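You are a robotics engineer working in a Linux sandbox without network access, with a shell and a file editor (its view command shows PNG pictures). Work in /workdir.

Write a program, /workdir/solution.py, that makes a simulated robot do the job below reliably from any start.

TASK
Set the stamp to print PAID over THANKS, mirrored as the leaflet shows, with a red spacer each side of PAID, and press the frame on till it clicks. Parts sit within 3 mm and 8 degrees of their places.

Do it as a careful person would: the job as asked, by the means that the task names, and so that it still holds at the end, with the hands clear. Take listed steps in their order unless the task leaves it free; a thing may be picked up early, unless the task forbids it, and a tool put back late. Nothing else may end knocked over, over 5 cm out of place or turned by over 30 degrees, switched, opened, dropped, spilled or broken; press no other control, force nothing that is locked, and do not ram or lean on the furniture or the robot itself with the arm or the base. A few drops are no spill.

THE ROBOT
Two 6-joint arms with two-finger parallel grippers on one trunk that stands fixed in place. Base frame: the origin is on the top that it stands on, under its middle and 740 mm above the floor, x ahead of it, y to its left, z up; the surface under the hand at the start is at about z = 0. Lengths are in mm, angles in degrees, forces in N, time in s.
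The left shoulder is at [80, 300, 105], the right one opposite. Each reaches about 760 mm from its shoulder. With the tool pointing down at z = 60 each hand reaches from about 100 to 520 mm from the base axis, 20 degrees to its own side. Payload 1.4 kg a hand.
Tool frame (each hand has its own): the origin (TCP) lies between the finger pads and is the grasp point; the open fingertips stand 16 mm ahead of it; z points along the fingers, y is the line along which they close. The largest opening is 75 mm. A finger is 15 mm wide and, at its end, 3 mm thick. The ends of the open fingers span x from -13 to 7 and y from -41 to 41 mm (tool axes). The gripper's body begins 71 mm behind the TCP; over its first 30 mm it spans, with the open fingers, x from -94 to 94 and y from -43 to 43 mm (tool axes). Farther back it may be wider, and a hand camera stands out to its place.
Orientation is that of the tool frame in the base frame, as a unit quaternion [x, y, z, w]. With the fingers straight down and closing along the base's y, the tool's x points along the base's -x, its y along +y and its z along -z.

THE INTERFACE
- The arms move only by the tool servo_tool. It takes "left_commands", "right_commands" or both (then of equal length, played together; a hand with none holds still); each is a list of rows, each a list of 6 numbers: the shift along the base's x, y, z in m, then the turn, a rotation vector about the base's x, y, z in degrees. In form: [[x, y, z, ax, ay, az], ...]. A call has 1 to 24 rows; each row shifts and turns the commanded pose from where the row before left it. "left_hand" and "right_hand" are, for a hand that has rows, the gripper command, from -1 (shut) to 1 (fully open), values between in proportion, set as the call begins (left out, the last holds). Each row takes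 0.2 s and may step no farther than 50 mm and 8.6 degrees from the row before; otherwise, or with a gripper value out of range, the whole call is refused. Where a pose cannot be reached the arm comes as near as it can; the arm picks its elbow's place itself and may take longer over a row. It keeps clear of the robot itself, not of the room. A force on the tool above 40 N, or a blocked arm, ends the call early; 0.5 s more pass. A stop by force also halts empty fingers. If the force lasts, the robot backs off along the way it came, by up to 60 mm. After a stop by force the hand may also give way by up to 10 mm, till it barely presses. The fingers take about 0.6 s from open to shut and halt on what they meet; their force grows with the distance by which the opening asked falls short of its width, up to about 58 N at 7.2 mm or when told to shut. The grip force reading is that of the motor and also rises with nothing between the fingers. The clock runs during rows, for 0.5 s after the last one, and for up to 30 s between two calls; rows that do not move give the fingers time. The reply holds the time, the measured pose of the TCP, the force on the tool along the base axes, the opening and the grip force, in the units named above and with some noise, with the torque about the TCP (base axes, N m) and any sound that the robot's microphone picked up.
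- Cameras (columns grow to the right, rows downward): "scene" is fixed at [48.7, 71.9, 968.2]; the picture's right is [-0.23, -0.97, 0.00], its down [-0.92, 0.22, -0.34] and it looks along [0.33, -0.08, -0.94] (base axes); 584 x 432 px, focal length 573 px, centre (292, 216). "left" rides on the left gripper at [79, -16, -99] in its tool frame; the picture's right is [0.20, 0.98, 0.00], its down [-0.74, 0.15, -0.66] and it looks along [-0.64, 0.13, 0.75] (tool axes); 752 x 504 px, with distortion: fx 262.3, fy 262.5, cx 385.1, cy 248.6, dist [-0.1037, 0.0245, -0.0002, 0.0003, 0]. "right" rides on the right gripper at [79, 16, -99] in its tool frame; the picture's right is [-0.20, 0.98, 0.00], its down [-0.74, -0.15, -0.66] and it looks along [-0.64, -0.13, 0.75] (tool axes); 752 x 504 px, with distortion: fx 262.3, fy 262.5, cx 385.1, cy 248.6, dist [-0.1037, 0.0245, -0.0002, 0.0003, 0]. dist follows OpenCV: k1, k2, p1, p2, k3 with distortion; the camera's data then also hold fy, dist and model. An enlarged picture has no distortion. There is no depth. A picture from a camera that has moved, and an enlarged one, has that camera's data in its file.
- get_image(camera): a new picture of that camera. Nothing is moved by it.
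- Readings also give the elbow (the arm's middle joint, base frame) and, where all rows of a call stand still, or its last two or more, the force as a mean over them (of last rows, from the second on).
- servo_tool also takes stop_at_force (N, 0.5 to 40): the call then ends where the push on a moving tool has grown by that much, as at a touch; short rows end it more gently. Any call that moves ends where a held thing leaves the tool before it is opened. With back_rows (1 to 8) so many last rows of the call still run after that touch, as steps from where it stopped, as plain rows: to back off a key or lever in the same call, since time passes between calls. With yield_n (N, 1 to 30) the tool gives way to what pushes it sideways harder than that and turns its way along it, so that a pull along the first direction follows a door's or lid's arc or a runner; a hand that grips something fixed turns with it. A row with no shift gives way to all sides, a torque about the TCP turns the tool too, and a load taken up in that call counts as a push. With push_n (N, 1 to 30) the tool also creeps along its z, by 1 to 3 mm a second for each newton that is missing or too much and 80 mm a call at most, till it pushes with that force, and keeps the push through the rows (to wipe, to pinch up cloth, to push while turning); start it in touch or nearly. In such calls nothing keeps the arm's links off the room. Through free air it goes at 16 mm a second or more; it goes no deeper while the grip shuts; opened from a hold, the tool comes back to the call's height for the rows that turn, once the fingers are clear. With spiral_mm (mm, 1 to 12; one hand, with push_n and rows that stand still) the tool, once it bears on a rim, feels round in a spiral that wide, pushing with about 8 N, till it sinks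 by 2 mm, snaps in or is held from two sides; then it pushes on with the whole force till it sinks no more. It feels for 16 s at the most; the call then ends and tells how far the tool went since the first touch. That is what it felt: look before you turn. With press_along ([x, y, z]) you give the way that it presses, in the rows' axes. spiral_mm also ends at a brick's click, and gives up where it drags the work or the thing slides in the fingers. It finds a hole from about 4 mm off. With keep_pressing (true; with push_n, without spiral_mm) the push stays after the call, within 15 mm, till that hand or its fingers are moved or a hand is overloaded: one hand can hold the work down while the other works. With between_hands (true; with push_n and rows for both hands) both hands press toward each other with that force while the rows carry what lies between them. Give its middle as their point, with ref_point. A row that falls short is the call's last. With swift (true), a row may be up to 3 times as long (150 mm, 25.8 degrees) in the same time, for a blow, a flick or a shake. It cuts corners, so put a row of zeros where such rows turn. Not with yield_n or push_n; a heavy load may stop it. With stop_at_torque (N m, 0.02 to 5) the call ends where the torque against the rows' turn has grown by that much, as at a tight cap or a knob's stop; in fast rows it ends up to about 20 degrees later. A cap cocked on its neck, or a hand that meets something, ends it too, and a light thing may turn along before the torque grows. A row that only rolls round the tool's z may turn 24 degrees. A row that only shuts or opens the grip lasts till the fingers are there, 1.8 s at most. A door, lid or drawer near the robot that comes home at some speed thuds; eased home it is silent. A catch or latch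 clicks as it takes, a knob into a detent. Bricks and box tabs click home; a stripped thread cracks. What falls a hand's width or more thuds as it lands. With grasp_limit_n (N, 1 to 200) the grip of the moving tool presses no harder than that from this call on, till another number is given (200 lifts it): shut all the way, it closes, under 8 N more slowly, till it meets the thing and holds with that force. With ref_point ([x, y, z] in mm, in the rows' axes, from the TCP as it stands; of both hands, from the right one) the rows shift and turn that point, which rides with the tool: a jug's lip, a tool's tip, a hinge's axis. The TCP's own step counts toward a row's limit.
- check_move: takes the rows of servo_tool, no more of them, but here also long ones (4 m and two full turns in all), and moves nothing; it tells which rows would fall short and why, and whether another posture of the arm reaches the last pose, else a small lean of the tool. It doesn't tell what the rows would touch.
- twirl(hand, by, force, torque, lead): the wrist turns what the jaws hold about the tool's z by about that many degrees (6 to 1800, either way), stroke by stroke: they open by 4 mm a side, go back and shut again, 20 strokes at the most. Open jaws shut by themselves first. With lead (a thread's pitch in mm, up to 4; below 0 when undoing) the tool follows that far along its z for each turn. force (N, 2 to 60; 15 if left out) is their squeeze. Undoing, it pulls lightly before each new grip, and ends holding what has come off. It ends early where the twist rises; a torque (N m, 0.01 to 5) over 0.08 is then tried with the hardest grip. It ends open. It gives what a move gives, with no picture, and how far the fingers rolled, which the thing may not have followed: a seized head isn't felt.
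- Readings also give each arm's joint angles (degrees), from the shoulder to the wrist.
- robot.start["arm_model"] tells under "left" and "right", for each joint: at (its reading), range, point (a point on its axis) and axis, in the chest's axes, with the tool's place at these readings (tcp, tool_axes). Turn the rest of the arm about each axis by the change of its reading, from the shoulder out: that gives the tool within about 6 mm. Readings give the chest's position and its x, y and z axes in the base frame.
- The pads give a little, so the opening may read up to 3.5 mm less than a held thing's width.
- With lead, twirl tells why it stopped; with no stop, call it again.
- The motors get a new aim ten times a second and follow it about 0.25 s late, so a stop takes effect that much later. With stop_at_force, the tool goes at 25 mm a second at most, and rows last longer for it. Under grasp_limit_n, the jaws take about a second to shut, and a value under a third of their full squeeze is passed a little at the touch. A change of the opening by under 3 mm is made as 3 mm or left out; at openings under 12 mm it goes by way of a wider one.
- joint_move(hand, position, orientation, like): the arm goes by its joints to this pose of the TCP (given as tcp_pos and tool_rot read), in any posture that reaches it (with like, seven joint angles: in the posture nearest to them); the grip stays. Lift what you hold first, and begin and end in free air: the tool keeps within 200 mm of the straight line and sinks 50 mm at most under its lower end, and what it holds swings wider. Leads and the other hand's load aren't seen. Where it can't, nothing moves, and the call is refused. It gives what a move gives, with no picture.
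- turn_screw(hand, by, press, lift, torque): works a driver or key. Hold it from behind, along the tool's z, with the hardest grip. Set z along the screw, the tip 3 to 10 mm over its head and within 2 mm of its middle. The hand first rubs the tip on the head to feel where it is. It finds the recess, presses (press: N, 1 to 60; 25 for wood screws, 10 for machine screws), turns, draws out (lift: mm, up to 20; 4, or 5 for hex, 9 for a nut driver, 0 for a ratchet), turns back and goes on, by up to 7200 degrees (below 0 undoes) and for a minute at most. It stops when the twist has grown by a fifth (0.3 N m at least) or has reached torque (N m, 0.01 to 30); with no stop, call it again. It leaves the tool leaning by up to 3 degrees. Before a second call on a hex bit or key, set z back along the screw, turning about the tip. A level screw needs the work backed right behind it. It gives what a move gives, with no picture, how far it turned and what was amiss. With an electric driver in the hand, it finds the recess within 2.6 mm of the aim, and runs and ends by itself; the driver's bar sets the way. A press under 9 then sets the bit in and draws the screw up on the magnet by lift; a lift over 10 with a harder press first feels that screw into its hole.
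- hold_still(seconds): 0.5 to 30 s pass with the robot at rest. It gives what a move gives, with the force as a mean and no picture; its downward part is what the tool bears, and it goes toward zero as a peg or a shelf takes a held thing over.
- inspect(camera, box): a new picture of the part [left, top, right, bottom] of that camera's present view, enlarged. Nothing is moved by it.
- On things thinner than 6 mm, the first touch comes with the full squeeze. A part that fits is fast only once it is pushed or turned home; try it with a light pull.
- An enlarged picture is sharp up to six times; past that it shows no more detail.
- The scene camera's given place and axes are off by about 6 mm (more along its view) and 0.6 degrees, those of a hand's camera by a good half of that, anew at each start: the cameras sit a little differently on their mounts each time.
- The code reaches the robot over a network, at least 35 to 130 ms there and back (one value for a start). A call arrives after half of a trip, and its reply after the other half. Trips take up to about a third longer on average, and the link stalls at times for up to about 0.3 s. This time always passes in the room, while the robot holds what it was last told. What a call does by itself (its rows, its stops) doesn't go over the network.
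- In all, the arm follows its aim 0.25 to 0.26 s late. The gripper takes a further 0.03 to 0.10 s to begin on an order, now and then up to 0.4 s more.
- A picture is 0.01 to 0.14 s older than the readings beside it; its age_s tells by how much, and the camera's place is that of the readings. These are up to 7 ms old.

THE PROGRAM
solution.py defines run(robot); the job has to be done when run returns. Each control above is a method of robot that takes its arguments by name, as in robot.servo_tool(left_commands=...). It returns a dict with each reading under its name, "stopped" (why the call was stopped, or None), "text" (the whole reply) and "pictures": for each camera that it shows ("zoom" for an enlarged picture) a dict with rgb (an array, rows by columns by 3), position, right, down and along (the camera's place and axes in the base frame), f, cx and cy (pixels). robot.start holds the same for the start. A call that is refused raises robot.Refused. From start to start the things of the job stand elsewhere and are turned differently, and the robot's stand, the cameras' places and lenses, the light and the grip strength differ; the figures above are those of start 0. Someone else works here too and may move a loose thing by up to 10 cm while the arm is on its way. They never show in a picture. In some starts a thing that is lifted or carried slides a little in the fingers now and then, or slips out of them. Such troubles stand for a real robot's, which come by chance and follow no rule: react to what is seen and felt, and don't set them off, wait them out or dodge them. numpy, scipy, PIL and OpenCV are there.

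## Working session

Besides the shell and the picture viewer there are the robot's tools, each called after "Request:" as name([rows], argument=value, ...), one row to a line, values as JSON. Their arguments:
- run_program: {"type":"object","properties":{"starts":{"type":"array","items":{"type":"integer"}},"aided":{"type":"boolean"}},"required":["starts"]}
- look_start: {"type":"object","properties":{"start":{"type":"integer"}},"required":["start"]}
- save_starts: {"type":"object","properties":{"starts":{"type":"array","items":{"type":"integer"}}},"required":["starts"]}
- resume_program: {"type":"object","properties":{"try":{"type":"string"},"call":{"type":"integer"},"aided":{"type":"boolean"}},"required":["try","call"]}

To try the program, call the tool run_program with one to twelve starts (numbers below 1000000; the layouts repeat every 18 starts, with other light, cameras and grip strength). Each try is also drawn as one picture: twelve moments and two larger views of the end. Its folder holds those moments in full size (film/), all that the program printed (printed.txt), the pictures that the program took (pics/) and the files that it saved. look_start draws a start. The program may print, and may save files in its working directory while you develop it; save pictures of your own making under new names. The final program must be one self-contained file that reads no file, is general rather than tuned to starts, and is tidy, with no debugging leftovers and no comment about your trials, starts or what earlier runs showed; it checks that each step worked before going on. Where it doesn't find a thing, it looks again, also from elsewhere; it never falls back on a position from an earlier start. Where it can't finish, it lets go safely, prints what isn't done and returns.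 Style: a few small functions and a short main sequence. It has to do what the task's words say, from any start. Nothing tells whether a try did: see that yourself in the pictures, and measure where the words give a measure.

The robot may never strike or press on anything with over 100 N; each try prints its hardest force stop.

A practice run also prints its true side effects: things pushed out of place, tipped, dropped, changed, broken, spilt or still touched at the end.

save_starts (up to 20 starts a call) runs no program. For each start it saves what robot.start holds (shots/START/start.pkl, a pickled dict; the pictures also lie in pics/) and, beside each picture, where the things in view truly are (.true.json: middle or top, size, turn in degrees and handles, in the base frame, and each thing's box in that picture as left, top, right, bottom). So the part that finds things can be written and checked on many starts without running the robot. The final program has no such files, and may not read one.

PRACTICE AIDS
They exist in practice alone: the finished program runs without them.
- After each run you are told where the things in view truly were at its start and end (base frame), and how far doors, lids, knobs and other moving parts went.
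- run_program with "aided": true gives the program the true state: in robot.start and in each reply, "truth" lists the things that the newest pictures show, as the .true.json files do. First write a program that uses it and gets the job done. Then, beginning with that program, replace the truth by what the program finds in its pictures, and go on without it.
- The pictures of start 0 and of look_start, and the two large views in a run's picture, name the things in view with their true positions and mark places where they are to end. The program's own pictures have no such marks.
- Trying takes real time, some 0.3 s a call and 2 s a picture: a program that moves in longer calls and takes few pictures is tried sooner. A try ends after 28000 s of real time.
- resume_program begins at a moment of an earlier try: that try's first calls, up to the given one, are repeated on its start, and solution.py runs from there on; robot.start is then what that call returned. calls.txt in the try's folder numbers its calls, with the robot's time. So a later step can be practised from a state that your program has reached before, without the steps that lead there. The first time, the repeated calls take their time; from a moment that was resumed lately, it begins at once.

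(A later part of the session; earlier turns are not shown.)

View /workdir/pics/m.png

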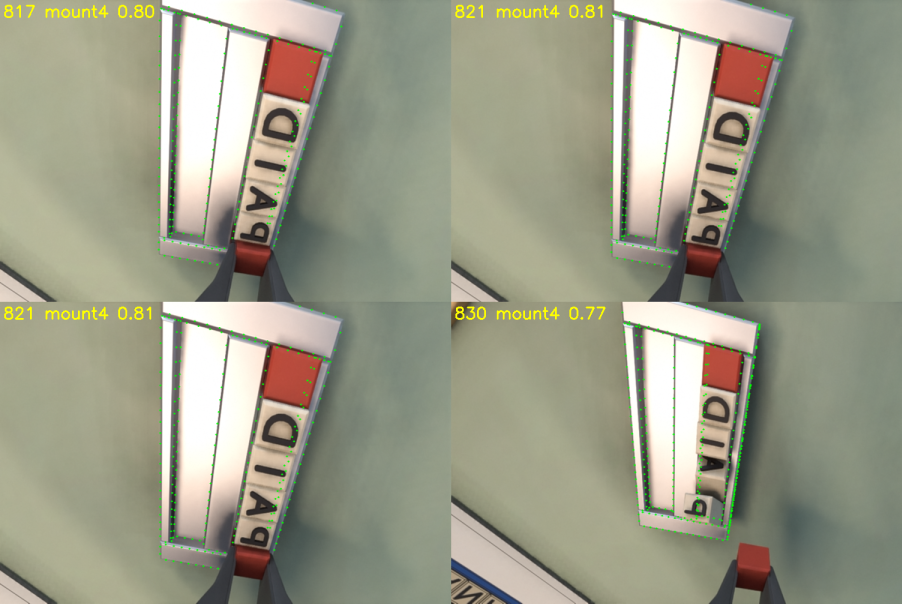

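```bash
cd /workdir && wc -l src/*.py && cat src/a_geo.py src/b_shapes.py src/c_vision.py
```

```text
  102 src/a_geo.py
  121 src/b_shapes.py
  201 src/c_vision.py
  225 src/d_arm.py
  174 src/e_ground.py
  131 src/f_plan.py
  168 src/g_act.py
  182 src/h_stamp.py
  114 src/z_main.py
 1418 total
from contextlib import suppress
from copy import copy
from functools import lru_cache
from itertools import cycle, product

import cv2
import numpy as np
from numpy.linalg import inv, norm
from scipy.spatial.transform import Rotation


class Setback(Exception):
    """A step did not work."""


class OutOfReach(Setback):
    """This arm cannot do the step."""


class Slip(Setback):
    """The held thing has left the fingers."""

    def __init__(self, thing):
        super().__init__(f"the {thing.name} is not in the fingers")
        self.thing = thing


# ---------------------------------------------------------------- geometry (mm, degrees)


def rot(x=0.0, y=0.0, z=0.0):
    """The rotation with this rotation vector."""
    return cv2.Rodrigues(np.radians([x, y, z], dtype=float))[0]


def rotvec(R):
    return Rotation.from_matrix(R[:3, :3]).as_rotvec(degrees=True)


def pose(p=(0, 0, 0), R=np.eye(3)):
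    T = np.eye(4)
    T[:3, :3], T[:3, 3] = R, p
    return T


def turn(x=0.0, y=0.0, z=0.0):
    return pose(R=rot(x, y, z))


def raised(T, height):
    return pose((0, 0, height)) @ T


def apply(T, points):
    return np.asarray(points, float) @ T[:3, :3].T + T[:3, 3]


def nudge(T, d):
    return T @ pose(d[:3], rot(*d[3:]))


def offset(A, B):
    """Shift and turn from pose A to pose B, in A's axes."""
    M = inv(A) @ B
    return np.r_[M[:3, 3], rotvec(M)]


def unit(v):
    return v / (norm(v, axis=-1, keepdims=True) + 1e-9)


def apart(a, b):
    return norm(a[:2] - b[:2])


def heading(v):
    return np.degrees(np.arctan2(v[1], v[0]))


def aligning(a, b):
    """The least rotation that takes direction a to direction b."""
    axis = np.cross(a, b)
    return rot(*unit(axis) * np.degrees(np.arctan2(norm(axis), np.dot(a, b))))


def box(x, y, z):
    """A box from its ranges, as rows of least and greatest corner."""
    return np.sort(np.array([x, y, z], float).T, axis=0)


def lattice_points(corners, pitch):
    """Points on a box's faces, at most this far apart."""
    points = np.array(list(product(*(np.linspace(a, b, int((b - a) / pitch) + 2) for a, b in corners.T))))
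    return points[(points[:, None] == corners).any((1, 2))]


def hidden(points, eye, boxes):
    """Which points one of the boxes hides from the eye."""
    ray = (eye - points + 1e-9)[:, None]
    a, b = ((boxes[:, 0] + .1) - points[:, None]) / ray, ((boxes[:, 1] - .1) - points[:, None]) / ray
    return (np.maximum(np.minimum(a, b).max(2), 0) < np.minimum(np.maximum(a, b).min(2), 1)).any(1)


# ---------------------------------------------------------------- the parts

SPACER, UNREAD, MOUNT, FRAME = "spacer", "unread block", "mount", "frame"
BEND = [(np.sin(a), np.cos(a)) for a in np.radians(np.arange(0, 181, 30))]
S_HALF = [(0, 0), (1.5, .35), (2.8, 1.2), (3.35, 2.5), (2.9, 3.8), (1.6, 4.7), (0, 5), (-1.8, 4.6), (-3.1, 3.4)]
GLYPHS = {  # middle lines of the 2 mm strokes, mirrored, as seen on an upright block
    "P": [[(3.2, -5), (3.2, 5)] + [(-.5 - 3 * s, 2.15 + 2.85 * c) for s, c in BEND] + [(3.2, -.7)]],
    "A": [[(-4, -5), (0, 5), (4, -5)], [(-2.7, -1.8), (2.7, -1.8)]],
    "I": [[(0, -5), (0, 5)]],
    "D": [[(3.6, -5), (3.6, 5)] + [(.8 - 4.45 * s, 5 * c) for s, c in BEND] + [(3.6, -5)]],
    "T": [[(-4, 5), (4, 5)], [(0, -5), (0, 5)]],
    "H": [[(-3.5, -5), (-3.5, 5)], [(3.5, -5), (3.5, 5)], [(-3.5, 0), (3.5, 0)]],
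    "N": [[(-3.4, 5), (-3.4, -5), (3.4, 5), (3.4, -5)]],
    "K": [[(3.2, -5), (3.2, 5)], [(-3.3, 5), (3.2, -1.2)], [(-3.8, -5), (.9, .9)]],
    "S": [S_HALF, [(-x, -y) for x, y in S_HALF]],
    "L": [[(3.1, 5), (3.1, -5), (-3.3, -5)]],
    "E": [[(-3.2, 5), (3.4, 5), (3.4, -5), (-3.2, -5)], [(-2.3, 0), (3.4, 0)]],
}
X, Y, Z = np.eye(3)


def strokes(letter):
    return np.array([pair for line in GLYPHS.get(letter, []) for pair in zip(line, line[1:])], float)


def stroke_distance(points, letter):
    a, b = strokes(letter).transpose(1, 0, 2)
    d = points[..., None, :2] - a
    t = np.clip((d * (b - a)).sum(-1) / ((b - a) ** 2).sum(-1), 0, 1)
    return norm(d - t[..., None] * (b - a), axis=-1).min(-1)


def along(a, b, step):
    """The middles of equal parts of a line, and one part as a vector."""
    n = max(1, round(norm(b - a) / step))
    return [(a + (b - a) * (i + .5) / n, (b - a) / n) for i in range(n)]


def box_edges(corners, step, bevel):
    """Edge samples of a box with bevelled ends: place, run, two lines, three face normals."""
    axes = np.eye(3)
    for i, j, k in ((0, 1, 2), (1, 2, 0), (2, 0, 1)):
        for a, b in ((0, 0), (0, 1), (1, 0), (1, 1)):
            base = axes[j] * corners[a, j] + axes[k] * corners[b, k]
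            one, other, cut = axes[j] * (2 * a - 1), axes[k] * (2 * b - 1), bevel * (i < 2)
            for p, run in along(base + axes[i] * (corners[0, i] + 1), base + axes[i] * (corners[1, i] - 1), step):
                yield p, run, p - cut * other, p - cut * one, one, one + other, other


def glyph_edges(letter, step):
    """Edge samples, as in box_edges, of the raised letter."""
    for a, b in strokes(letter):
        for p, run in along(np.r_[a, 14], np.r_[b, 14], step):
            for side in (np.cross(unit(run), Z), np.cross(Z, unit(run))):
                if stroke_distance(p + 1.6 * side, letter) > 1.4:
                    yield p + side - Z, run, p + side, p + side - 2 * Z, Z, side, 0 * Z


class Shape:
    """The edges of a part made of boxes."""

    def __init__(self, boxes, step, bevel=1.0, letter=None):
        self.boxes = self.own_boxes = np.array(boxes)
        self.rows = self.own_rows = np.array([*(e for b in boxes for e in box_edges(b, step, bevel)), *glyph_edges(letter, step)])
        self.radius = norm(self.boxes, axis=2).max()
        self.size = np.ptp(self.boxes, (0, 1))
        self.points = lattice_points(np.array([self.boxes.min((0, 1)), self.boxes.max((0, 1))]), 9)

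    def fill(self, parts):
        """From now on it looks as it does with these parts in it."""
        self.boxes = np.vstack([self.own_boxes] + [p.shape.boxes + p.place for p in parts])
        self.rows = np.vstack([self.own_rows] + [p.shape.rows + np.outer([1, 0, 1, 1, 0, 0, 0], p.place) for p in parts])

    def scaled(self, factors):
        shape = copy(self)
        shape.boxes, shape.rows = self.boxes * factors, self.rows * factors
        return shape

    def edges(self, eye):
        """What the eye sees: places, runs, the two lines of each edge and how plain each line is."""
        rows = self.rows[~hidden(self.rows[:, 0], eye, self.boxes)]
        front = (((eye - rows[:, :1]) * rows[:, 4:]).sum(2) > 0).astype(int)
        weight = np.array([0, 1, .35])[front[:, :2] + front[:, 1:]]
        seen = weight.any(1)
        return rows[seen, 0], rows[seen, 1], rows[seen, 2:4], weight[seen]


def bars(length, rail, bar, z):
    """The two end bars, two rails and middle bar that both the mount and the frame have."""
    return [box((-length, length), (-bar, bar), z)] + [
        b for s in (-1, 1) for b in (box((s * length, s * 54), (-29, 29), z),
                                     box((-length, length), (s * rail, s * 29), z))]


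SHAPES = {name: Shape([box((-7, 7), (-8, 8), (-12, 12))], 1.6, letter=name) for name in [*GLYPHS, UNREAD]}
SHAPES[SPACER] = Shape([box((-7, 7), (-8, 8), (-10.5, 10.5))], 1.6)
SHAPES[MOUNT] = Shape(bars(42.9, 23.75, 7.25, (-9, 0)) + [box((-54, 54), (-29, 29), (-35, -9))], 4, .85)
SHAPES[FRAME] = Shape(bars(43.2, 24.05, 6.95, (-4.4, 4.4)), 4, .95)
GRID = np.stack(np.meshgrid(np.arange(-9, 9.1, .5), np.arange(-9, 9.1, .5), [13]), -1)[:, :, 0]
TEMPLATES = {name: np.clip(1.7 - stroke_distance(GRID[5:-5, 6:-6], name), 0, 1).astype("f4") for name in GLYPHS}


class Thing:
    """A part and its pose."""

    def __init__(self, name, T):
        self.name, self.T = name, T

    shape = property(lambda self: SHAPES[self.name or UNREAD])
    place = property(lambda self: self.T[:3, 3])
    points = property(lambda self: apply(self.T, self.shape.points))
    foot = property(lambda self: self.points[:, 2].min())
    upright = property(lambda self: self.T[2, 2] > .9)
    width = property(lambda self: self.shape.size[abs(self.T[1, :3]).argmax()])  # along y, the line of a grip

    def likenesses(self):
        """The poses in which it looks the same."""
        flips = [turn(), turn(x=180)] if self.name == SPACER else [turn()]
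        turns = [turn(), turn(z=180)] if self.name in (*"HINS", SPACER, FRAME, MOUNT, UNREAD) else [turn()]
        return [self.T @ flip @ half for flip in flips for half in turns]

# ---------------------------------------------------------------- seeing


def camera_pose(picture):
    return pose(picture["position"], rot(*rotvec(np.array([picture["right"], picture["down"], picture["along"]]).T)))


class View:
    """A hand camera's picture, with the camera's place."""

    def __init__(self, picture, T, screens=()):
        self.T, self.eye, self.to_camera = T, T[:3, 3], inv(T)
        self.picture, self.screens = picture, list(screens)  # screens: (pose, boxes) of what stands in the way
        self.f = np.array([picture["f"], picture.get("fy", picture["f"])])
        self.centre = np.array([picture["cx"], picture["cy"]]) - .5
        self.k1, self.k2 = picture.get("dist", (0, 0))[:2]
        self.size = np.array(picture["rgb"].shape[1::-1])
        r, g, b = cv2.split(np.log(cv2.GaussianBlur(picture["rgb"].astype("f4"), (0, 0), .8) + 12))
        self.image = cv2.merge([g, 3 * ((r + b) / 2 - g), r - b])  # brightness, lack of green, warmth

    def pixels(self, points):
        q = apply(self.to_camera, points)
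        x = q[..., :2] / np.maximum(q[..., 2:], 1)
        r = np.minimum((x * x).sum(-1, keepdims=True), 5)
        return self.centre + self.f * x * (1 + self.k1 * r + self.k2 * r * r)

    def rays(self, uv):
        x = seen = (uv - self.centre) / self.f
        for _ in range(8):
            r = (x * x).sum(-1, keepdims=True)
            x = seen / (1 + self.k1 * r + self.k2 * r * r)
        return unit(x @ self.T[:3, :2].T + self.T[:3, 2])

    def scale(self, point):
        """Pixels a millimetre at this point."""
        return norm(self.pixels(point + self.T[:3, 0]) - self.pixels(point))

    def sample(self, uv, image=None):
        image = self.image if image is None else image
        values = cv2.remap(image, uv.reshape(len(uv), -1, 2).astype("f4"), None, cv2.INTER_LINEAR,
                           borderMode=cv2.BORDER_REPLICATE)
        return values.reshape(uv.shape[:-1] + image.shape[2:])

    def shows(self, points):
        uv = self.pixels(points)
        seen = ((uv > 3) & (uv < self.size - 4)).all(-1)
        for T, boxes in self.screens:
            seen &= ~hidden(apply(inv(T), points), apply(inv(T), self.eye), boxes)
        return seen


def edge_peaks(view, lines, weight, run, normal, spread):
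    """Offsets along the normals at which the picture has an edge, with their strengths."""
    steps, half = np.linspace(-3 * spread - 1, 3 * spread + 1, 33), max(1, spread / 3)
    across = (steps[:, None] + [-half, half])[:, :, None, None] * normal[:, None, None, None, None]
    lengthwise = np.linspace(-.5, .5, 7)[:, None] * run[:, None, None, None, None]
    colour = view.sample(view.pixels(lines)[:, :, None, None, None] + across + lengthwise).mean(4)
    contrast = np.sqrt(norm(colour[:, :, :, 1] - colour[:, :, :, 0], axis=3) + .02) - .2
    g = np.maximum((contrast * weight[..., None]).sum(1), 0)
    left, mid, right = g[:, :-2], g[:, 1:-1], g[:, 2:]
    between = np.clip((right - left) / (2 * (2 * mid - left - right) + 1e-9), -.5, .5) * (steps[1] - steps[0])
    return steps[1:-1] + between, (mid / (g.max(1, keepdims=True) + .05)) ** 2 * ((mid > left) & (mid >= right))


def fit(view, shape, T, spreads=None, slack=(10, 10, 10, 4, 4, 4)):
    """Pull a pose onto the picture's edges. Gives the pose and the share of edges that were found."""
    start, prior, share = T, np.diag(1 / np.square(slack)), 0
    for spread in spreads or (1.5, 1, .6, .4, .25, .15)[0 if shape.radius > 30 else 2:]:
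        spread = max(spread * view.scale(T[:3, 3]), .6)
        points, runs, lines, weight = shape.edges(apply(inv(T), view.eye))
        seen = view.shows(apply(T, points))
        if seen.mean() < .25:
            return T, 0
        points, runs, lines, weight = points[seen], runs[seen], lines[seen], weight[seen]
        uv = view.pixels(apply(T, points))
        run = view.pixels(apply(T, points + runs)) - uv
        normal = unit(run[:, ::-1] * [-1, 1])
        J = np.stack([((view.pixels(apply(nudge(T, e / 100), points)) - uv) * normal).sum(1) * 100
                      for e in np.eye(6)], 1)
        places, strength = edge_peaks(view, apply(T, lines), weight, run, normal, spread)
        worth = weight.max(1) * norm(run, axis=1) / norm(run, axis=1).mean()
        step = np.zeros(6)
        for _ in range(5):
            w = strength * np.exp(-.5 * ((places - (J @ step)[:, None]) / spread) ** 2)
            aim, found = (w * places).sum(1) / (w.sum(1) + 1e-9), w.sum(1) / (w.sum(1) + .15)
            k = found * worth / (2 * spread ** 2)
            step = np.linalg.solve(J.T @ (J * k[:, None]) + prior, J.T @ (k * aim) + prior @ offset(T, start))
        T, share = nudge(T, step), np.average(found, weights=worth) / .85
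    return T, share


def search(view, shape, poses, reach, cell):
    """Slide each pose across the picture to where its edges agree best. The best come first."""
    centre = poses[0][:3, 3]
    pitch, mid = view.scale(centre) * cell, view.pixels(centre)
    r = int(reach / cell)
    n = int(1.4 * shape.radius / cell) + r
    ticks = np.arange(-n, n + 1) * pitch
    crop = view.sample(mid + np.stack(np.meshgrid(ticks, ticks), -1), cv2.GaussianBlur(view.image, (0, 0), pitch / 2))
    gx, gy = cv2.Sobel(crop, -1, 1, 0) / 4, cv2.Sobel(crop, -1, 0, 1) / 4
    layers = []
    for a in np.arange(12) * np.pi / 12:
        c, s = float(np.cos(a)), float(np.sin(a))
        edge = np.maximum(norm(gx * c + gy * s, axis=2) - norm(gy * c - gx * s, axis=2), 0)
        layers.append(cv2.GaussianBlur(edge / (edge + .1), (0, 0), .8))
    windows = np.lib.stride_tricks.sliding_window_view(np.array(layers), (2 * r + 1, 2 * r + 1), (1, 2))
    results = []
    for T in poses:
        _, runs, lines, weight = shape.edges(apply(inv(T), view.eye))
        points = lines[np.arange(len(lines)), weight.argmax(1)]
        uv = view.pixels(apply(T, points))
        run = view.pixels(apply(T, points + runs)) - uv
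        layer = np.rint(np.arctan2(run[:, 0], -run[:, 1]) * 12 / np.pi).astype(int) % 12
        u, v = np.clip(np.rint((uv - mid) / pitch).astype(int) + n - r, 0, 2 * (n - r)).T
        worth = (weight.max(1) * norm(run, axis=1) * (.05 + view.shows(apply(T, points)))).astype("f4")
        scores = np.tensordot(worth / worth.sum(), windows[layer, v, u], 1)
        row, column = np.unravel_index(scores.argmax(), scores.shape)
        results.append((scores.max(), pose(view.T[:3, :2] @ [column - r, row - r] * cell) @ T))
    return [T for _, T in sorted(results, key=lambda result: -result[0])]


def ink_map(view, point):
    """How much darker than their surroundings strokes of a letter's width are."""
    width = int(3.2 * view.scale(point)) * 2 + 1
    return cv2.morphologyEx(view.image[..., 0], cv2.MORPH_BLACKHAT, np.ones((width, width), "u1"))


def read_letter(view, ink, T):
    """The letter on the block's +z end: agreement, name and the pose in which it is upright."""
    results = []
    for quarter in range(4):
        turned = T @ turn(z=90 * quarter)
        face = view.sample(view.pixels(apply(turned, GRID)), ink)
        for name, template in TEMPLATES.items():
            _, score, _, (u, v) = cv2.minMaxLoc(cv2.matchTemplate(face, template, cv2.TM_CCOEFF_NORMED))
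            results.append((score * min(1, face.std() / .12), name, turned @ pose(((u - 6) / 2, (v - 5) / 2, 0))))
    return max(results, key=lambda result: result[0])


def name_block(view, ink, T):
    """Work out what a box-shaped fit is. Gives a score, the name and the pose."""
    T = T if (view.eye - T[:3, 3]) @ T[:3, 2] > 0 else T @ turn(x=180)
    eye = unit(apply(inv(T), view.eye))
    agreement, name, upright = read_letter(view, ink, T)
    results = []
    if agreement > .55 and eye[2] > .3:
        upright, share = fit(view, SHAPES[name], upright)
        results.append((share + read_letter(view, ink, upright)[0] - .8, name, upright))
    T, share = fit(view, SHAPES[UNREAD], T, (.25, .15))
    end = GRID[10:-10, 10:-10]
    sides = [(end * [1, 2, 0] + [0, 0, 7 * np.sign(eye[0])])[..., [2, 0, 1]],
             (end * [1, 2, 0] + [0, 0, 8 * np.sign(eye[1])])[..., [0, 2, 1]]]
    on_end, on_side = (np.percentile(view.sample(view.pixels(apply(T, p)), ink), 85)
                       for p in (end, sides[int(abs(eye[1]) > abs(eye[0]))]))
    doubt = .05 + .3 * (on_side > .25) + .15 * (abs(T[2, 2]) > .5)
    return results + [(share - doubt, UNREAD, T if on_end > .3 else T @ turn(x=180))]


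def red(view, T):
    return np.median(view.sample(view.pixels(apply(T, GRID[10:-10, 12:-12] - 4 * Z)))[..., 1]) > .6


def plain(view, point):
    """Whether the picture has no edges around a point."""
    patch = view.sample(view.pixels(point + GRID * (1.5, 1.5, 0) @ view.T[:3, :3].T), cv2.GaussianBlur(view.image, (0, 0), 2))
    return np.percentile(norm(np.gradient(patch, .75, axis=(0, 1)), axis=(0, 3)), 95) < .17


def resting_poses(view, point, rests, yaws, scales=(1, .94, 1.06)):
    return [pose(view.eye + (point - view.eye) * s, rot(z=yaw) @ rest) for s in scales for rest in rests for yaw in yaws]


def identify(view, kind, point):
    """The name and pose of the thing near this point; no name if nothing fits."""
    shape, ink, results = SHAPES[kind], ink_map(view, point), []
    large = kind in (MOUNT, FRAME)
    for rests in ([np.eye(3)], [rot(x=90), rot(y=90)])[:2 - large]:
        poses = resting_poses(view, point, rests, range(0, 360 if kind == MOUNT else 180, 5 if large else 10))
        for T in search(view, shape, poses, *((24, 1.5) if large else (9, .7)))[:4]:
            T, share = fit(view, shape, T)
            results += name_block(view, ink, T) if kind == UNREAD else [(share, kind, T)]
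    score, name, T = max(results, key=lambda result: result[0])
    resting = abs(T[2, :3]).max() > .98 and abs(T[2, 3] - point[2]) < 27
    if not (resting and (score > .48 if large else score > .7 and red(view, T) == (name == SPACER))):
        return None, pose(point)
    return name, T @ turn(x=180) if name == SPACER and T[2, 2] < -.5 else T


def follow(view, thing, reach, slack=(10, 10, 10, 2, 2, 4)):
    """Find a thing again within this reach of where it was. Tells whether that worked."""
    large = thing.shape.radius > 30
    poses = [pose((thing.place - view.eye) * s) @ thing.T for s in ((0, -.07, .07) if reach > 10 else (0,))]
    fits = [fit(view, thing.shape, T, slack=slack) for T in search(view, thing.shape, poses, reach, 1 if large else .7)]
    T, share = max(fits, key=lambda result: result[1])
    if reach > 10:
        T, share = fit(view, thing.shape, T, slack=slack)
    found = share > (.45 if large else .66)
    if found:
        thing.T = T
    return found
```

```bash
cd /workdir && cat src/d_arm.py src/e_ground.py
```

```text
# ---------------------------------------------------------------- the arms

DOWN = turn(y=180)
TIP = np.array([3.3, 0, 15.5])  # where a thing's middle line meets the fingers' ends
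WRIST = (-44, 0, -165)
FOREARM = lattice_points(box((-150, 70), (-38, 38), (0, 100)), 20)  # from the wrist, x outward


@lru_cache(maxsize=None)
def hand_boxes(gap):
    """Slices of the fingers, the gripper's body and the camera."""
    fingers = [box((z - 22, 8), (s * gap / 2, s * (gap / 2 + np.interp(z, (-50, -14, 12), (25, 7.5, 4)))), (z - 4, z + 4))
               for z in range(12, -70, -8) for s in (-1, 1)]
    return np.array(fingers + [box((-94, 20), (-45, 45), (-170, -68)), box((60, 102), (-32, 32), (-125, -85))])


@lru_cache(maxsize=None)
def hand_points(gap):
    return np.vstack([lattice_points(corners, 9) for corners in hand_boxes(gap)])


def row(A, B):
    return [*(B[:3, 3] - A[:3, 3]) / 1000, *rotvec(B[:3, :3] @ A[:3, :3].T)]


def rows(poses):
    return np.array([row(A, B) for A, B in zip(poses, poses[1:])])


class Chain:
    """An arm's joints."""

    def __init__(self, start, name):
        model, chest = start["arm_model"][name], pose(start["chest position"], np.transpose(start["chest axes"]))
        self.used = np.any(model["axis"], 1)
        self.axes = unit(np.array(model["axis"])[self.used] @ chest[:3, :3].T)
        self.points = apply(chest, model["point"])[self.used]
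        self.home, self.limits = np.array(model["at"])[self.used], np.array(model["range"])[self.used]
        self.limits[2, 0] = 35  # a straighter elbow makes the hand unsteady
        self.tool = chest @ pose(model["tcp"], rot(*rotvec(np.transpose(model["tool_axes"]))))

    def forward(self, q):
        """The tool's pose and its Jacobian."""
        T, axes, points = np.eye(4), [], []
        for axis, point, angle in zip(self.axes, self.points, q - self.home):
            axes.append(T[:3, :3] @ axis)
            points.append(apply(T, point))
            R = rot(*axis * angle)
            T = T @ pose(point - R @ point, R)
        T = T @ self.tool
        return T, np.c_[np.radians(np.cross(axes, T[:3, 3] - points)), axes].T

    def bearing(self, T):
        return heading(apply(T, WRIST) - self.points[0])

    def solve(self, T):
        """The joint angles for a pose and the least margin to their limits."""
        bearing, sense = self.bearing(T), self.axes[0, 2]
        q = np.array([sense * bearing, 15, 90, 70, 90, -sense * ((heading(T[:3, 1]) - bearing + 90) % 360 - 180)])
        for _ in range(15):
            reached, J = self.forward(q)
            error = np.multiply(row(reached, T), [1000, 1000, 1000, 1, 1, 1])
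            if abs(error).max() < .02:
                return q, min((q - self.limits[:, 0]).min(), (self.limits[:, 1] - q).min())
            step = np.linalg.solve(J.T @ J + 1e-3 * np.eye(6), J.T @ error)
            q = q + step * min(1, 25 / abs(step).max())
        return q, -99


class Arm:
    """An arm with its gripper and camera. Its poses are the readings, levelled by what the camera has seen."""

    def __init__(self, robot, name):
        self.robot, self.name, self.chain = robot, name, Chain(robot.start, name)
        self.foot, self.inward = self.chain.points[0] * [1, 1, 0], -np.sign(self.chain.points[0, 1])
        self.load, self.heard = None, ""  # load: what it holds, posed in the tool's axes
        self.missed = []  # poses that it was sent to in vain
        self.read(robot.start)
        self.given_camera = inv(self.reading) @ camera_pose(robot.start["pictures"][name])
        self.camera, self.tilts = self.given_camera, []  # tilts: (place, what the readings lack there)
        self.wide = View(robot.start["pictures"][name], self.camera)

    def read(self, reply):
        position, quaternion = reply[f"{self.name}_tcp_pos"], reply[f"{self.name}_tool_rot"]
        self.reading = pose(position, Rotation.from_quat(quaternion).as_matrix())
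        self.joints = np.array(reply[f"{self.name}_joint angles"])[self.chain.used]
        self.gap, self.force = reply[f"{self.name}_finger_gap"], np.array(reply[f"{self.name}_ft_force"])
        self.heard += str(reply.get("heard", ""))
        if self.load and self.gap < self.load.width - 6:
            thing, self.load = self.carried(), None
            raise Slip(Thing(thing.name, raised(thing.T, -thing.foot)))
        return reply

    def levelling(self, T):
        swing = rot(z=self.chain.bearing(T))
        _, tilt = min(self.tilts, key=lambda entry: apart(entry[0], T[:3, 3]), default=(None, np.eye(3)))
        return swing @ tilt @ swing.T

    def as_read(self, T):
        return pose(T[:3, 3], self.levelling(T).T @ T[:3, :3])

    @property
    def pose(self):
        return pose(self.reading[:3, 3], self.levelling(self.reading) @ self.reading[:3, :3])

    def level(self, thing):
        """Learn the hand's true tilt here from a thing that rests on the table, and set its pose right."""
        before, here, swing = self.pose, self.reading[:3, 3], rot(z=self.chain.bearing(self.reading))
        up = thing.T[:3, abs(thing.T[2, :3]).argmax()]
        step = rotvec(aligning(up * np.sign(up[2]), Z))
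        tilt = swing.T @ rot(*unit(step) * min(norm(step), 3)) @ self.levelling(self.reading) @ swing
        self.tilts = [entry for entry in self.tilts if apart(entry[0], here) > 60] + [(here, tilt)]
        thing.T = self.pose @ inv(before) @ thing.T

    def misses(self, point):
        return sum(apart(T[:3, 3], point) < 40 for T in self.missed)

    def holds(self, name):
        return bool(self.load) and self.load.name == name

    def carried(self):
        return Thing(self.load.name, self.pose @ self.load.T)

    def points(self, T, gap=None):
        """Points of the forearm and the hand at this pose: with its load, or open this wide."""
        held = [self.load.points] if self.load and gap is None else []
        return np.vstack([apply(pose(apply(T, WRIST), rot(z=self.chain.bearing(T))), FOREARM),
                          apply(T, np.vstack([hand_points(round(gap or self.gap))] + held))])

    def play(self, steps, gap=None, **options):
        if gap is not None:
            options[f"{self.name}_hand"] = float(np.clip(gap / 37.5 - 1, -1, 1))
        for i in range(0, len(steps), 24):
            options[f"{self.name}_commands"] = np.array(steps[i:i + 24], float).tolist()
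            reply = self.read(self.robot.servo_tool(**options))
            if reply["stopped"]:
                break
        return reply

    def grip(self, gap, **options):
        return self.play([[0] * 6] * 5, gap, **options)

    def move(self, T, step=20, **options):
        """In a straight line."""
        whole = np.array(row(self.reading, self.as_read(T)))
        n = int(max(norm(whole[:3]) * 1000 / step, norm(whole[3:]) / 6)) + 1
        return self.play([whole / n] * n, **options)

    def ease(self, *poses):
        """The least margin to the joints' limits at these poses."""
        return min(self.chain.solve(self.as_read(T))[1] for T in poses)

    def reaches(self, *poses):
        return self.ease(*poses) > 2

    def path(self, *poses):
        """Poses, a row apart, on the way by the joints from where the arm stands through these."""
        corners, way = [self.joints] + [self.chain.solve(self.as_read(T))[0] for T in poses], []
        for a, b in zip(corners, corners[1:]):
            for n in range(int(abs(b - a).max() / 6) + 1, 200):
                leg = [self.chain.forward(q)[0] for q in np.linspace(a, b, n + 1)]
                if (norm(rows(leg).reshape(n, 2, 3), axis=2) < (.035, 8)).all():
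                    break
            way += leg[bool(way):]
        return way

    def objection(self, *poses):
        """What the robot has against going through these poses, if anything."""
        way = self.path(*poses)
        way = [way[i] for i in np.unique(np.linspace(0, len(way) - 1, 25).round().astype(int))]
        return self.robot.check_move(**{f"{self.name}_commands": rows(way).tolist()})["text"].partition("fall short")[2]

    def polar(self, radius, bearing, height, lean=0, roll=0):
        """A pose about the arm's foot. The bearing counts toward the other arm, the lean is outward."""
        return (pose(self.foot) @ turn(z=bearing * self.inward) @ pose((radius, 0, height)) @ turn(y=-lean)
                @ turn(z=roll) @ DOWN)

    def hubs(self, T):
        """Poses from which to travel: high over this one, and drawn in toward the arm's foot."""
        radius, bearing = self.place_of(T[:3, 3])
        roll = (heading(T[:3, 1]) - heading(T[:3, 3] - self.foot) + 90) % 360 - 180
        return self.polar(np.clip(radius, 150, 290), bearing, 135, 0, np.clip(roll, -90, 90)), self.polar(165, bearing, 125, 18)

    def place_of(self, point):
        """The radius and bearing of a point."""
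        return norm((point - self.foot)[:2]), heading(point - self.foot) * self.inward

    def look(self, point=None, radius=0, hiding=False):
        """The whole picture, or an enlarged one that shows this far around a point."""
        if point is None:
            picture = self.robot.get_image(camera=self.name)["pictures"][self.name]
        else:
            point = apply(inv(self.pose), point)
            half = np.clip(radius * self.wide.scale(point), 42, 250) * np.array([1.49, 1])
            middle = np.clip(self.wide.pixels(point), half, self.wide.size - half)
            corners = np.r_[middle - half, middle + half].round().astype(int).tolist()
            picture = self.robot.inspect(camera=self.name, box=corners)["pictures"]["zoom"]
        self.reading = camera_pose(picture) @ inv(self.given_camera)
        return self.view(picture, hiding)

    def view(self, picture, hiding=False):
        screens = [(self.pose, hand_boxes(round(self.gap + 2 * bool(self.load)))[:-1])]
        if self.load and hiding:
            screens.append((self.pose @ self.load.T, self.load.shape.boxes))
        return View(picture, self.pose @ self.camera, screens)

    def calibrate(self, views):
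        """Place the camera by the fingertips, which are dark in all of these like views."""
        view = View(views[0].picture, self.given_camera)
        light, ticks, sides, wanted = np.exp(np.max([v.image[..., 0] for v in views], 0)), np.arange(-12, 12, .1), [], []
        for side in (-1, 1):
            tip = np.array([6.5, side * (self.gap / 2 + 1.6), 15])
            uv = view.pixels(tip) + np.stack(np.meshgrid(ticks, ticks), -1) * view.scale(tip)
            shade = view.sample(uv, light)
            dark = (shade < (np.percentile(shade, 3) + np.median(shade)) / 2).astype("u1")
            _, labels, stats, _ = cv2.connectedComponentsWithStats(dark)
            finger = 1 + stats[1:, cv2.CC_STAT_AREA].argmax()
            end = slice(stats[finger, cv2.CC_STAT_TOP], stats[finger, cv2.CC_STAT_TOP] + 12)
            ray = view.rays(uv[end][labels[end] == finger].mean(0))
            sides.append(np.eye(3) - np.outer(ray, ray))
            wanted.append(sides[-1] @ tip)
        self.camera = pose(np.linalg.solve(sum(sides), sum(wanted)), self.given_camera[:3, :3])
        self.wide = View(self.wide.picture, self.camera)


# ---------------------------------------------------------------- the table from above

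CELL = 2
TABLE = np.stack(np.meshgrid(np.arange(-250, 750, CELL), np.arange(-550, 550, CELL), [10], indexing="ij"), -1)[:, :, 0]
PLATES = (abs(abs(TABLE[..., :2] - (60, 0)) - (0, 300)) < (44, 108)).all(-1)  # on which the arms stand


def disc(radius):
    return cv2.getStructuringElement(cv2.MORPH_ELLIPSE, (int(radius / CELL) * 2 + 1,) * 2)


def morph(mask, operation, radius):
    return cv2.morphologyEx(mask.astype("u1"), operation, disc(radius)) > 0


def room(mask):
    """How far each cell is from the mask's edge."""
    return CELL * np.minimum(cv2.distanceTransform(mask.astype("u1"), cv2.DIST_L2, 5), 999)


def patches(mask):
    """The connected parts of a mask, each as a mask."""
    count, labels = cv2.connectedComponents(mask.astype("u1"))
    return (labels == i for i in range(1, count))


def cells(points):
    index = np.rint((points[..., :2] - TABLE[0, 0, :2]) / CELL).astype(int)
    return tuple(np.moveaxis(np.clip(index, 0, np.subtract(TABLE.shape[:2], 1)), -1, 0))


class Overhead:
    """A view laid flat on the table, sorted by colour into ground (table or board) and things."""

    def __init__(self, view):
        rays = unit(TABLE - view.eye)
        self.eye, self.steep = view.eye, -rays[..., 2]
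        seen = (self.steep > .48) & (rays @ view.T[:3, 2] > .45) & ~PLATES
        seen[seen] = view.shows(TABLE[seen])
        self.seen = morph(seen, cv2.MORPH_ERODE, 4)
        _, pink, warmth = cv2.split(view.sample(view.pixels(TABLE)))
        tint = pink / 3 - .12 * warmth
        values = np.sort(tint[self.seen])
        third = len(values) // 3
        self.tint = tint - values[third // 2 + (values[third:] - values[:-third]).argmin()]
        self.blue = self.seen & (warmth < np.percentile(warmth[self.seen & (self.tint < .02)], 20) - .5)
        self.other = morph(self.seen & (self.tint > .04) & ~self.blue, cv2.MORPH_CLOSE, 2)
        self.ground = self.seen & ~self.other & ~self.blue
        inner = morph(self.ground, cv2.MORPH_ERODE, 4)
        warmest, coldest = (s * cv2.dilate(np.where(inner, s * warmth, -9), disc(6)) for s in (1, -1))
        self.step = warmest - coldest > .3  # the board's edges

    def spots(self):
        """Patches of the size of a part: the likely kind and the middle of each, the nearest first."""
        large = morph(self.other, cv2.MORPH_OPEN, 17)
        frames = morph(morph(self.blue, cv2.MORPH_CLOSE, 14), cv2.MORPH_OPEN, 14)
        small = morph(self.other & ~morph(large | frames, cv2.MORPH_DILATE, 4), cv2.MORPH_OPEN, 4)
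        spots = []
        for kind, mask, least, most, height, rim in ((UNREAD, small, 130, 1500, 16, 6), (MOUNT, large, 4000, 16000, 32, 12),
                                                     (FRAME, frames, 4000, 9000, 10, 12)):
            for patch in patches(mask):
                middle, around = TABLE[patch].mean(0), morph(patch, cv2.MORPH_DILATE, rim) & ~patch
                if (least < patch.sum() * CELL ** 2 < most and self.ground[around].mean() > .5
                        and self.steep[cells(middle)] > .6 and trunk_room(np.linspace(middle, self.eye, 20)) > 10):
                    spacer = kind == UNREAD and np.median(self.tint[patch]) > .17
                    spots.append((SPACER if spacer else kind, at_height(self.eye, middle, height)))
        return sorted(spots, key=lambda spot: norm(spot[1] - self.eye))


def at_height(eye, point, height):
    return eye + (point - eye) * (eye[2] - height) / (eye[2] - point[2])


class Bench:
    """What the hands have seen of the table."""

    def __init__(self):
        self.things, self.tried, self.steep = [], [], np.zeros(TABLE.shape[:2])  # tried: where blocks were laid down
        self.ground, self.step, self.swings = self.steep > 0, self.steep > 0, cycle((0, -10, 10))

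    def named(self, *names):
        return [thing for thing in self.things if thing.name in names]

    def known(self, kind, point):
        """The thing that a spot is taken to be."""
        kinds = (kind,) if kind in (MOUNT, FRAME, SPACER) else (*GLYPHS, UNREAD)
        near = [t for t in self.named(*kinds) if apart(t.place, point) < 14 + t.shape.radius * .7]
        return min(near, key=lambda thing: apart(thing.place, point), default=None)

    def forget_blocks(self):
        """They stay as things in the way."""
        for thing in self.named(*GLYPHS, UNREAD, SPACER):
            thing.name = None

    def examine(self, arm, kind, point):
        """Enlarge a spot and note what it is."""
        view = arm.look(point, SHAPES[kind].radius + 18)
        name, T = identify(view, kind, point)
        if name is None and kind in (SPACER, UNREAD):
            name, T = identify(view, UNREAD if kind == SPACER else SPACER, point)
        old, new = self.known(name or kind, point), Thing(name, T)
        if name is None and (old or kind in (MOUNT, FRAME) or plain(view, point)):
            return None
        stale = [old] + self.named(*{name} & {MOUNT, FRAME}) + [t for t in self.named(None) if apart(t.place, point) < 25]
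        self.things = [thing for thing in self.things if thing not in stale] + [new]
        return new if name else None

    def register(self, flat, spots):
        """Shift the things in view together onto their spots, for each arm's readings err in a way of their own."""
        things = [t for t in self.things if t.name != MOUNT and flat.steep[cells(t.place)] > .55]
        shifts = np.array([(point - t.place) * (1, 1, 0) for t in things for _, point in spots if apart(point, t.place) < 35])
        agreeing = max((shifts[norm(shifts - shift, axis=1) < 7] for shift in sorted(shifts, key=norm)), key=len, default=[])
        for thing in things if len(agreeing) > 2 else []:
            thing.T = pose(agreeing.mean(0)) @ thing.T

    def scan(self, arm, near=None):
        """Bring up to date what the hand's camera shows. Gives the thing nearest to the point, looked at closely."""
        view = arm.look(hiding=True)
        flat = Overhead(view)
        spots = sorted(flat.spots(), key=lambda spot: 0 if near is None else apart(spot[1], near))
        self.register(flat, spots)
        first = self.examine(arm, *spots[0]) if spots else None
        if first:
            arm.level(first)
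        flat = Overhead(arm.view(view.picture, hiding=True))
        better = flat.seen & (flat.steep > np.minimum(self.steep, .8))
        self.steep[better], self.ground[better], self.step[better] = flat.steep[better], flat.ground[better], flat.step[better]
        bare, found = room(flat.ground & (flat.steep > .6)) > 20, [first]
        for kind, point in flat.spots():
            thing = self.known(kind, point)
            if thing is None or thing not in found and thing.name == UNREAD and thing.upright:
                thing = self.examine(arm, kind, point)
            elif thing not in found and kind not in (MOUNT, FRAME) and flat.steep[cells(point)] > .75:
                thing.T[:3, 3] = at_height(flat.eye, point, thing.place[2])
            found.append(thing)
        self.things = [t for t in self.things if t in found or t.name == MOUNT or not (
            bare[cells(t.place)] or any(f.name == t.name and apart(f.place, t.place) < 40 for f in filter(None, found)))]
        for large in self.named(MOUNT, FRAME):
            self.things = [t for t in self.things if t.name in (MOUNT, FRAME) or (
                abs(apply(inv(large.T), t.place))[:2] > ((50, 25) if t.name else (66, 42))).any()]
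        return first

    def solid(self):
        """Where large things stand, or nothing has been seen."""
        return morph(~self.ground, cv2.MORPH_OPEN, 42)

    def heights(self, margin, without=None):
        """How high things may stand in each cell. The leaflet ahead leans back."""
        heights = np.where(TABLE[..., 0] > 300, 2 * room(morph(self.solid(), cv2.MORPH_DILATE, margin)), 0).astype("f4")
        for thing in self.things:
            if thing is not without:
                outline = cv2.convexHull(np.stack(cells(thing.points)[::-1], 1).astype("i4"))
                top = 53 if thing.name == MOUNT else np.ptp(thing.points[:, 2]) + 10
                layer = cv2.dilate(cv2.fillConvexPoly(0 * heights, outline, float(top)), disc(margin))
                heights = np.maximum(heights, layer)
        return heights


def trunk_room(points):
    """How far the points stay from the robot's trunk, which has a wide foot and reaches back as it rises."""
    x, y, z = points.T
    return (np.hypot(x - np.clip(x, -.33 * np.maximum(z - 80, 0), 0), y) - np.interp(z, (35, 50, 80), (50, 38, 30))).min()


def headroom(heights, points):
    """How far the points stay above the things."""
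    below = heights[cells(points)]
    return np.where(below > 0, points[:, 2] - below, 99).min()


def clearance(heights, points):
    return min(headroom(heights, points), trunk_room(points))
```

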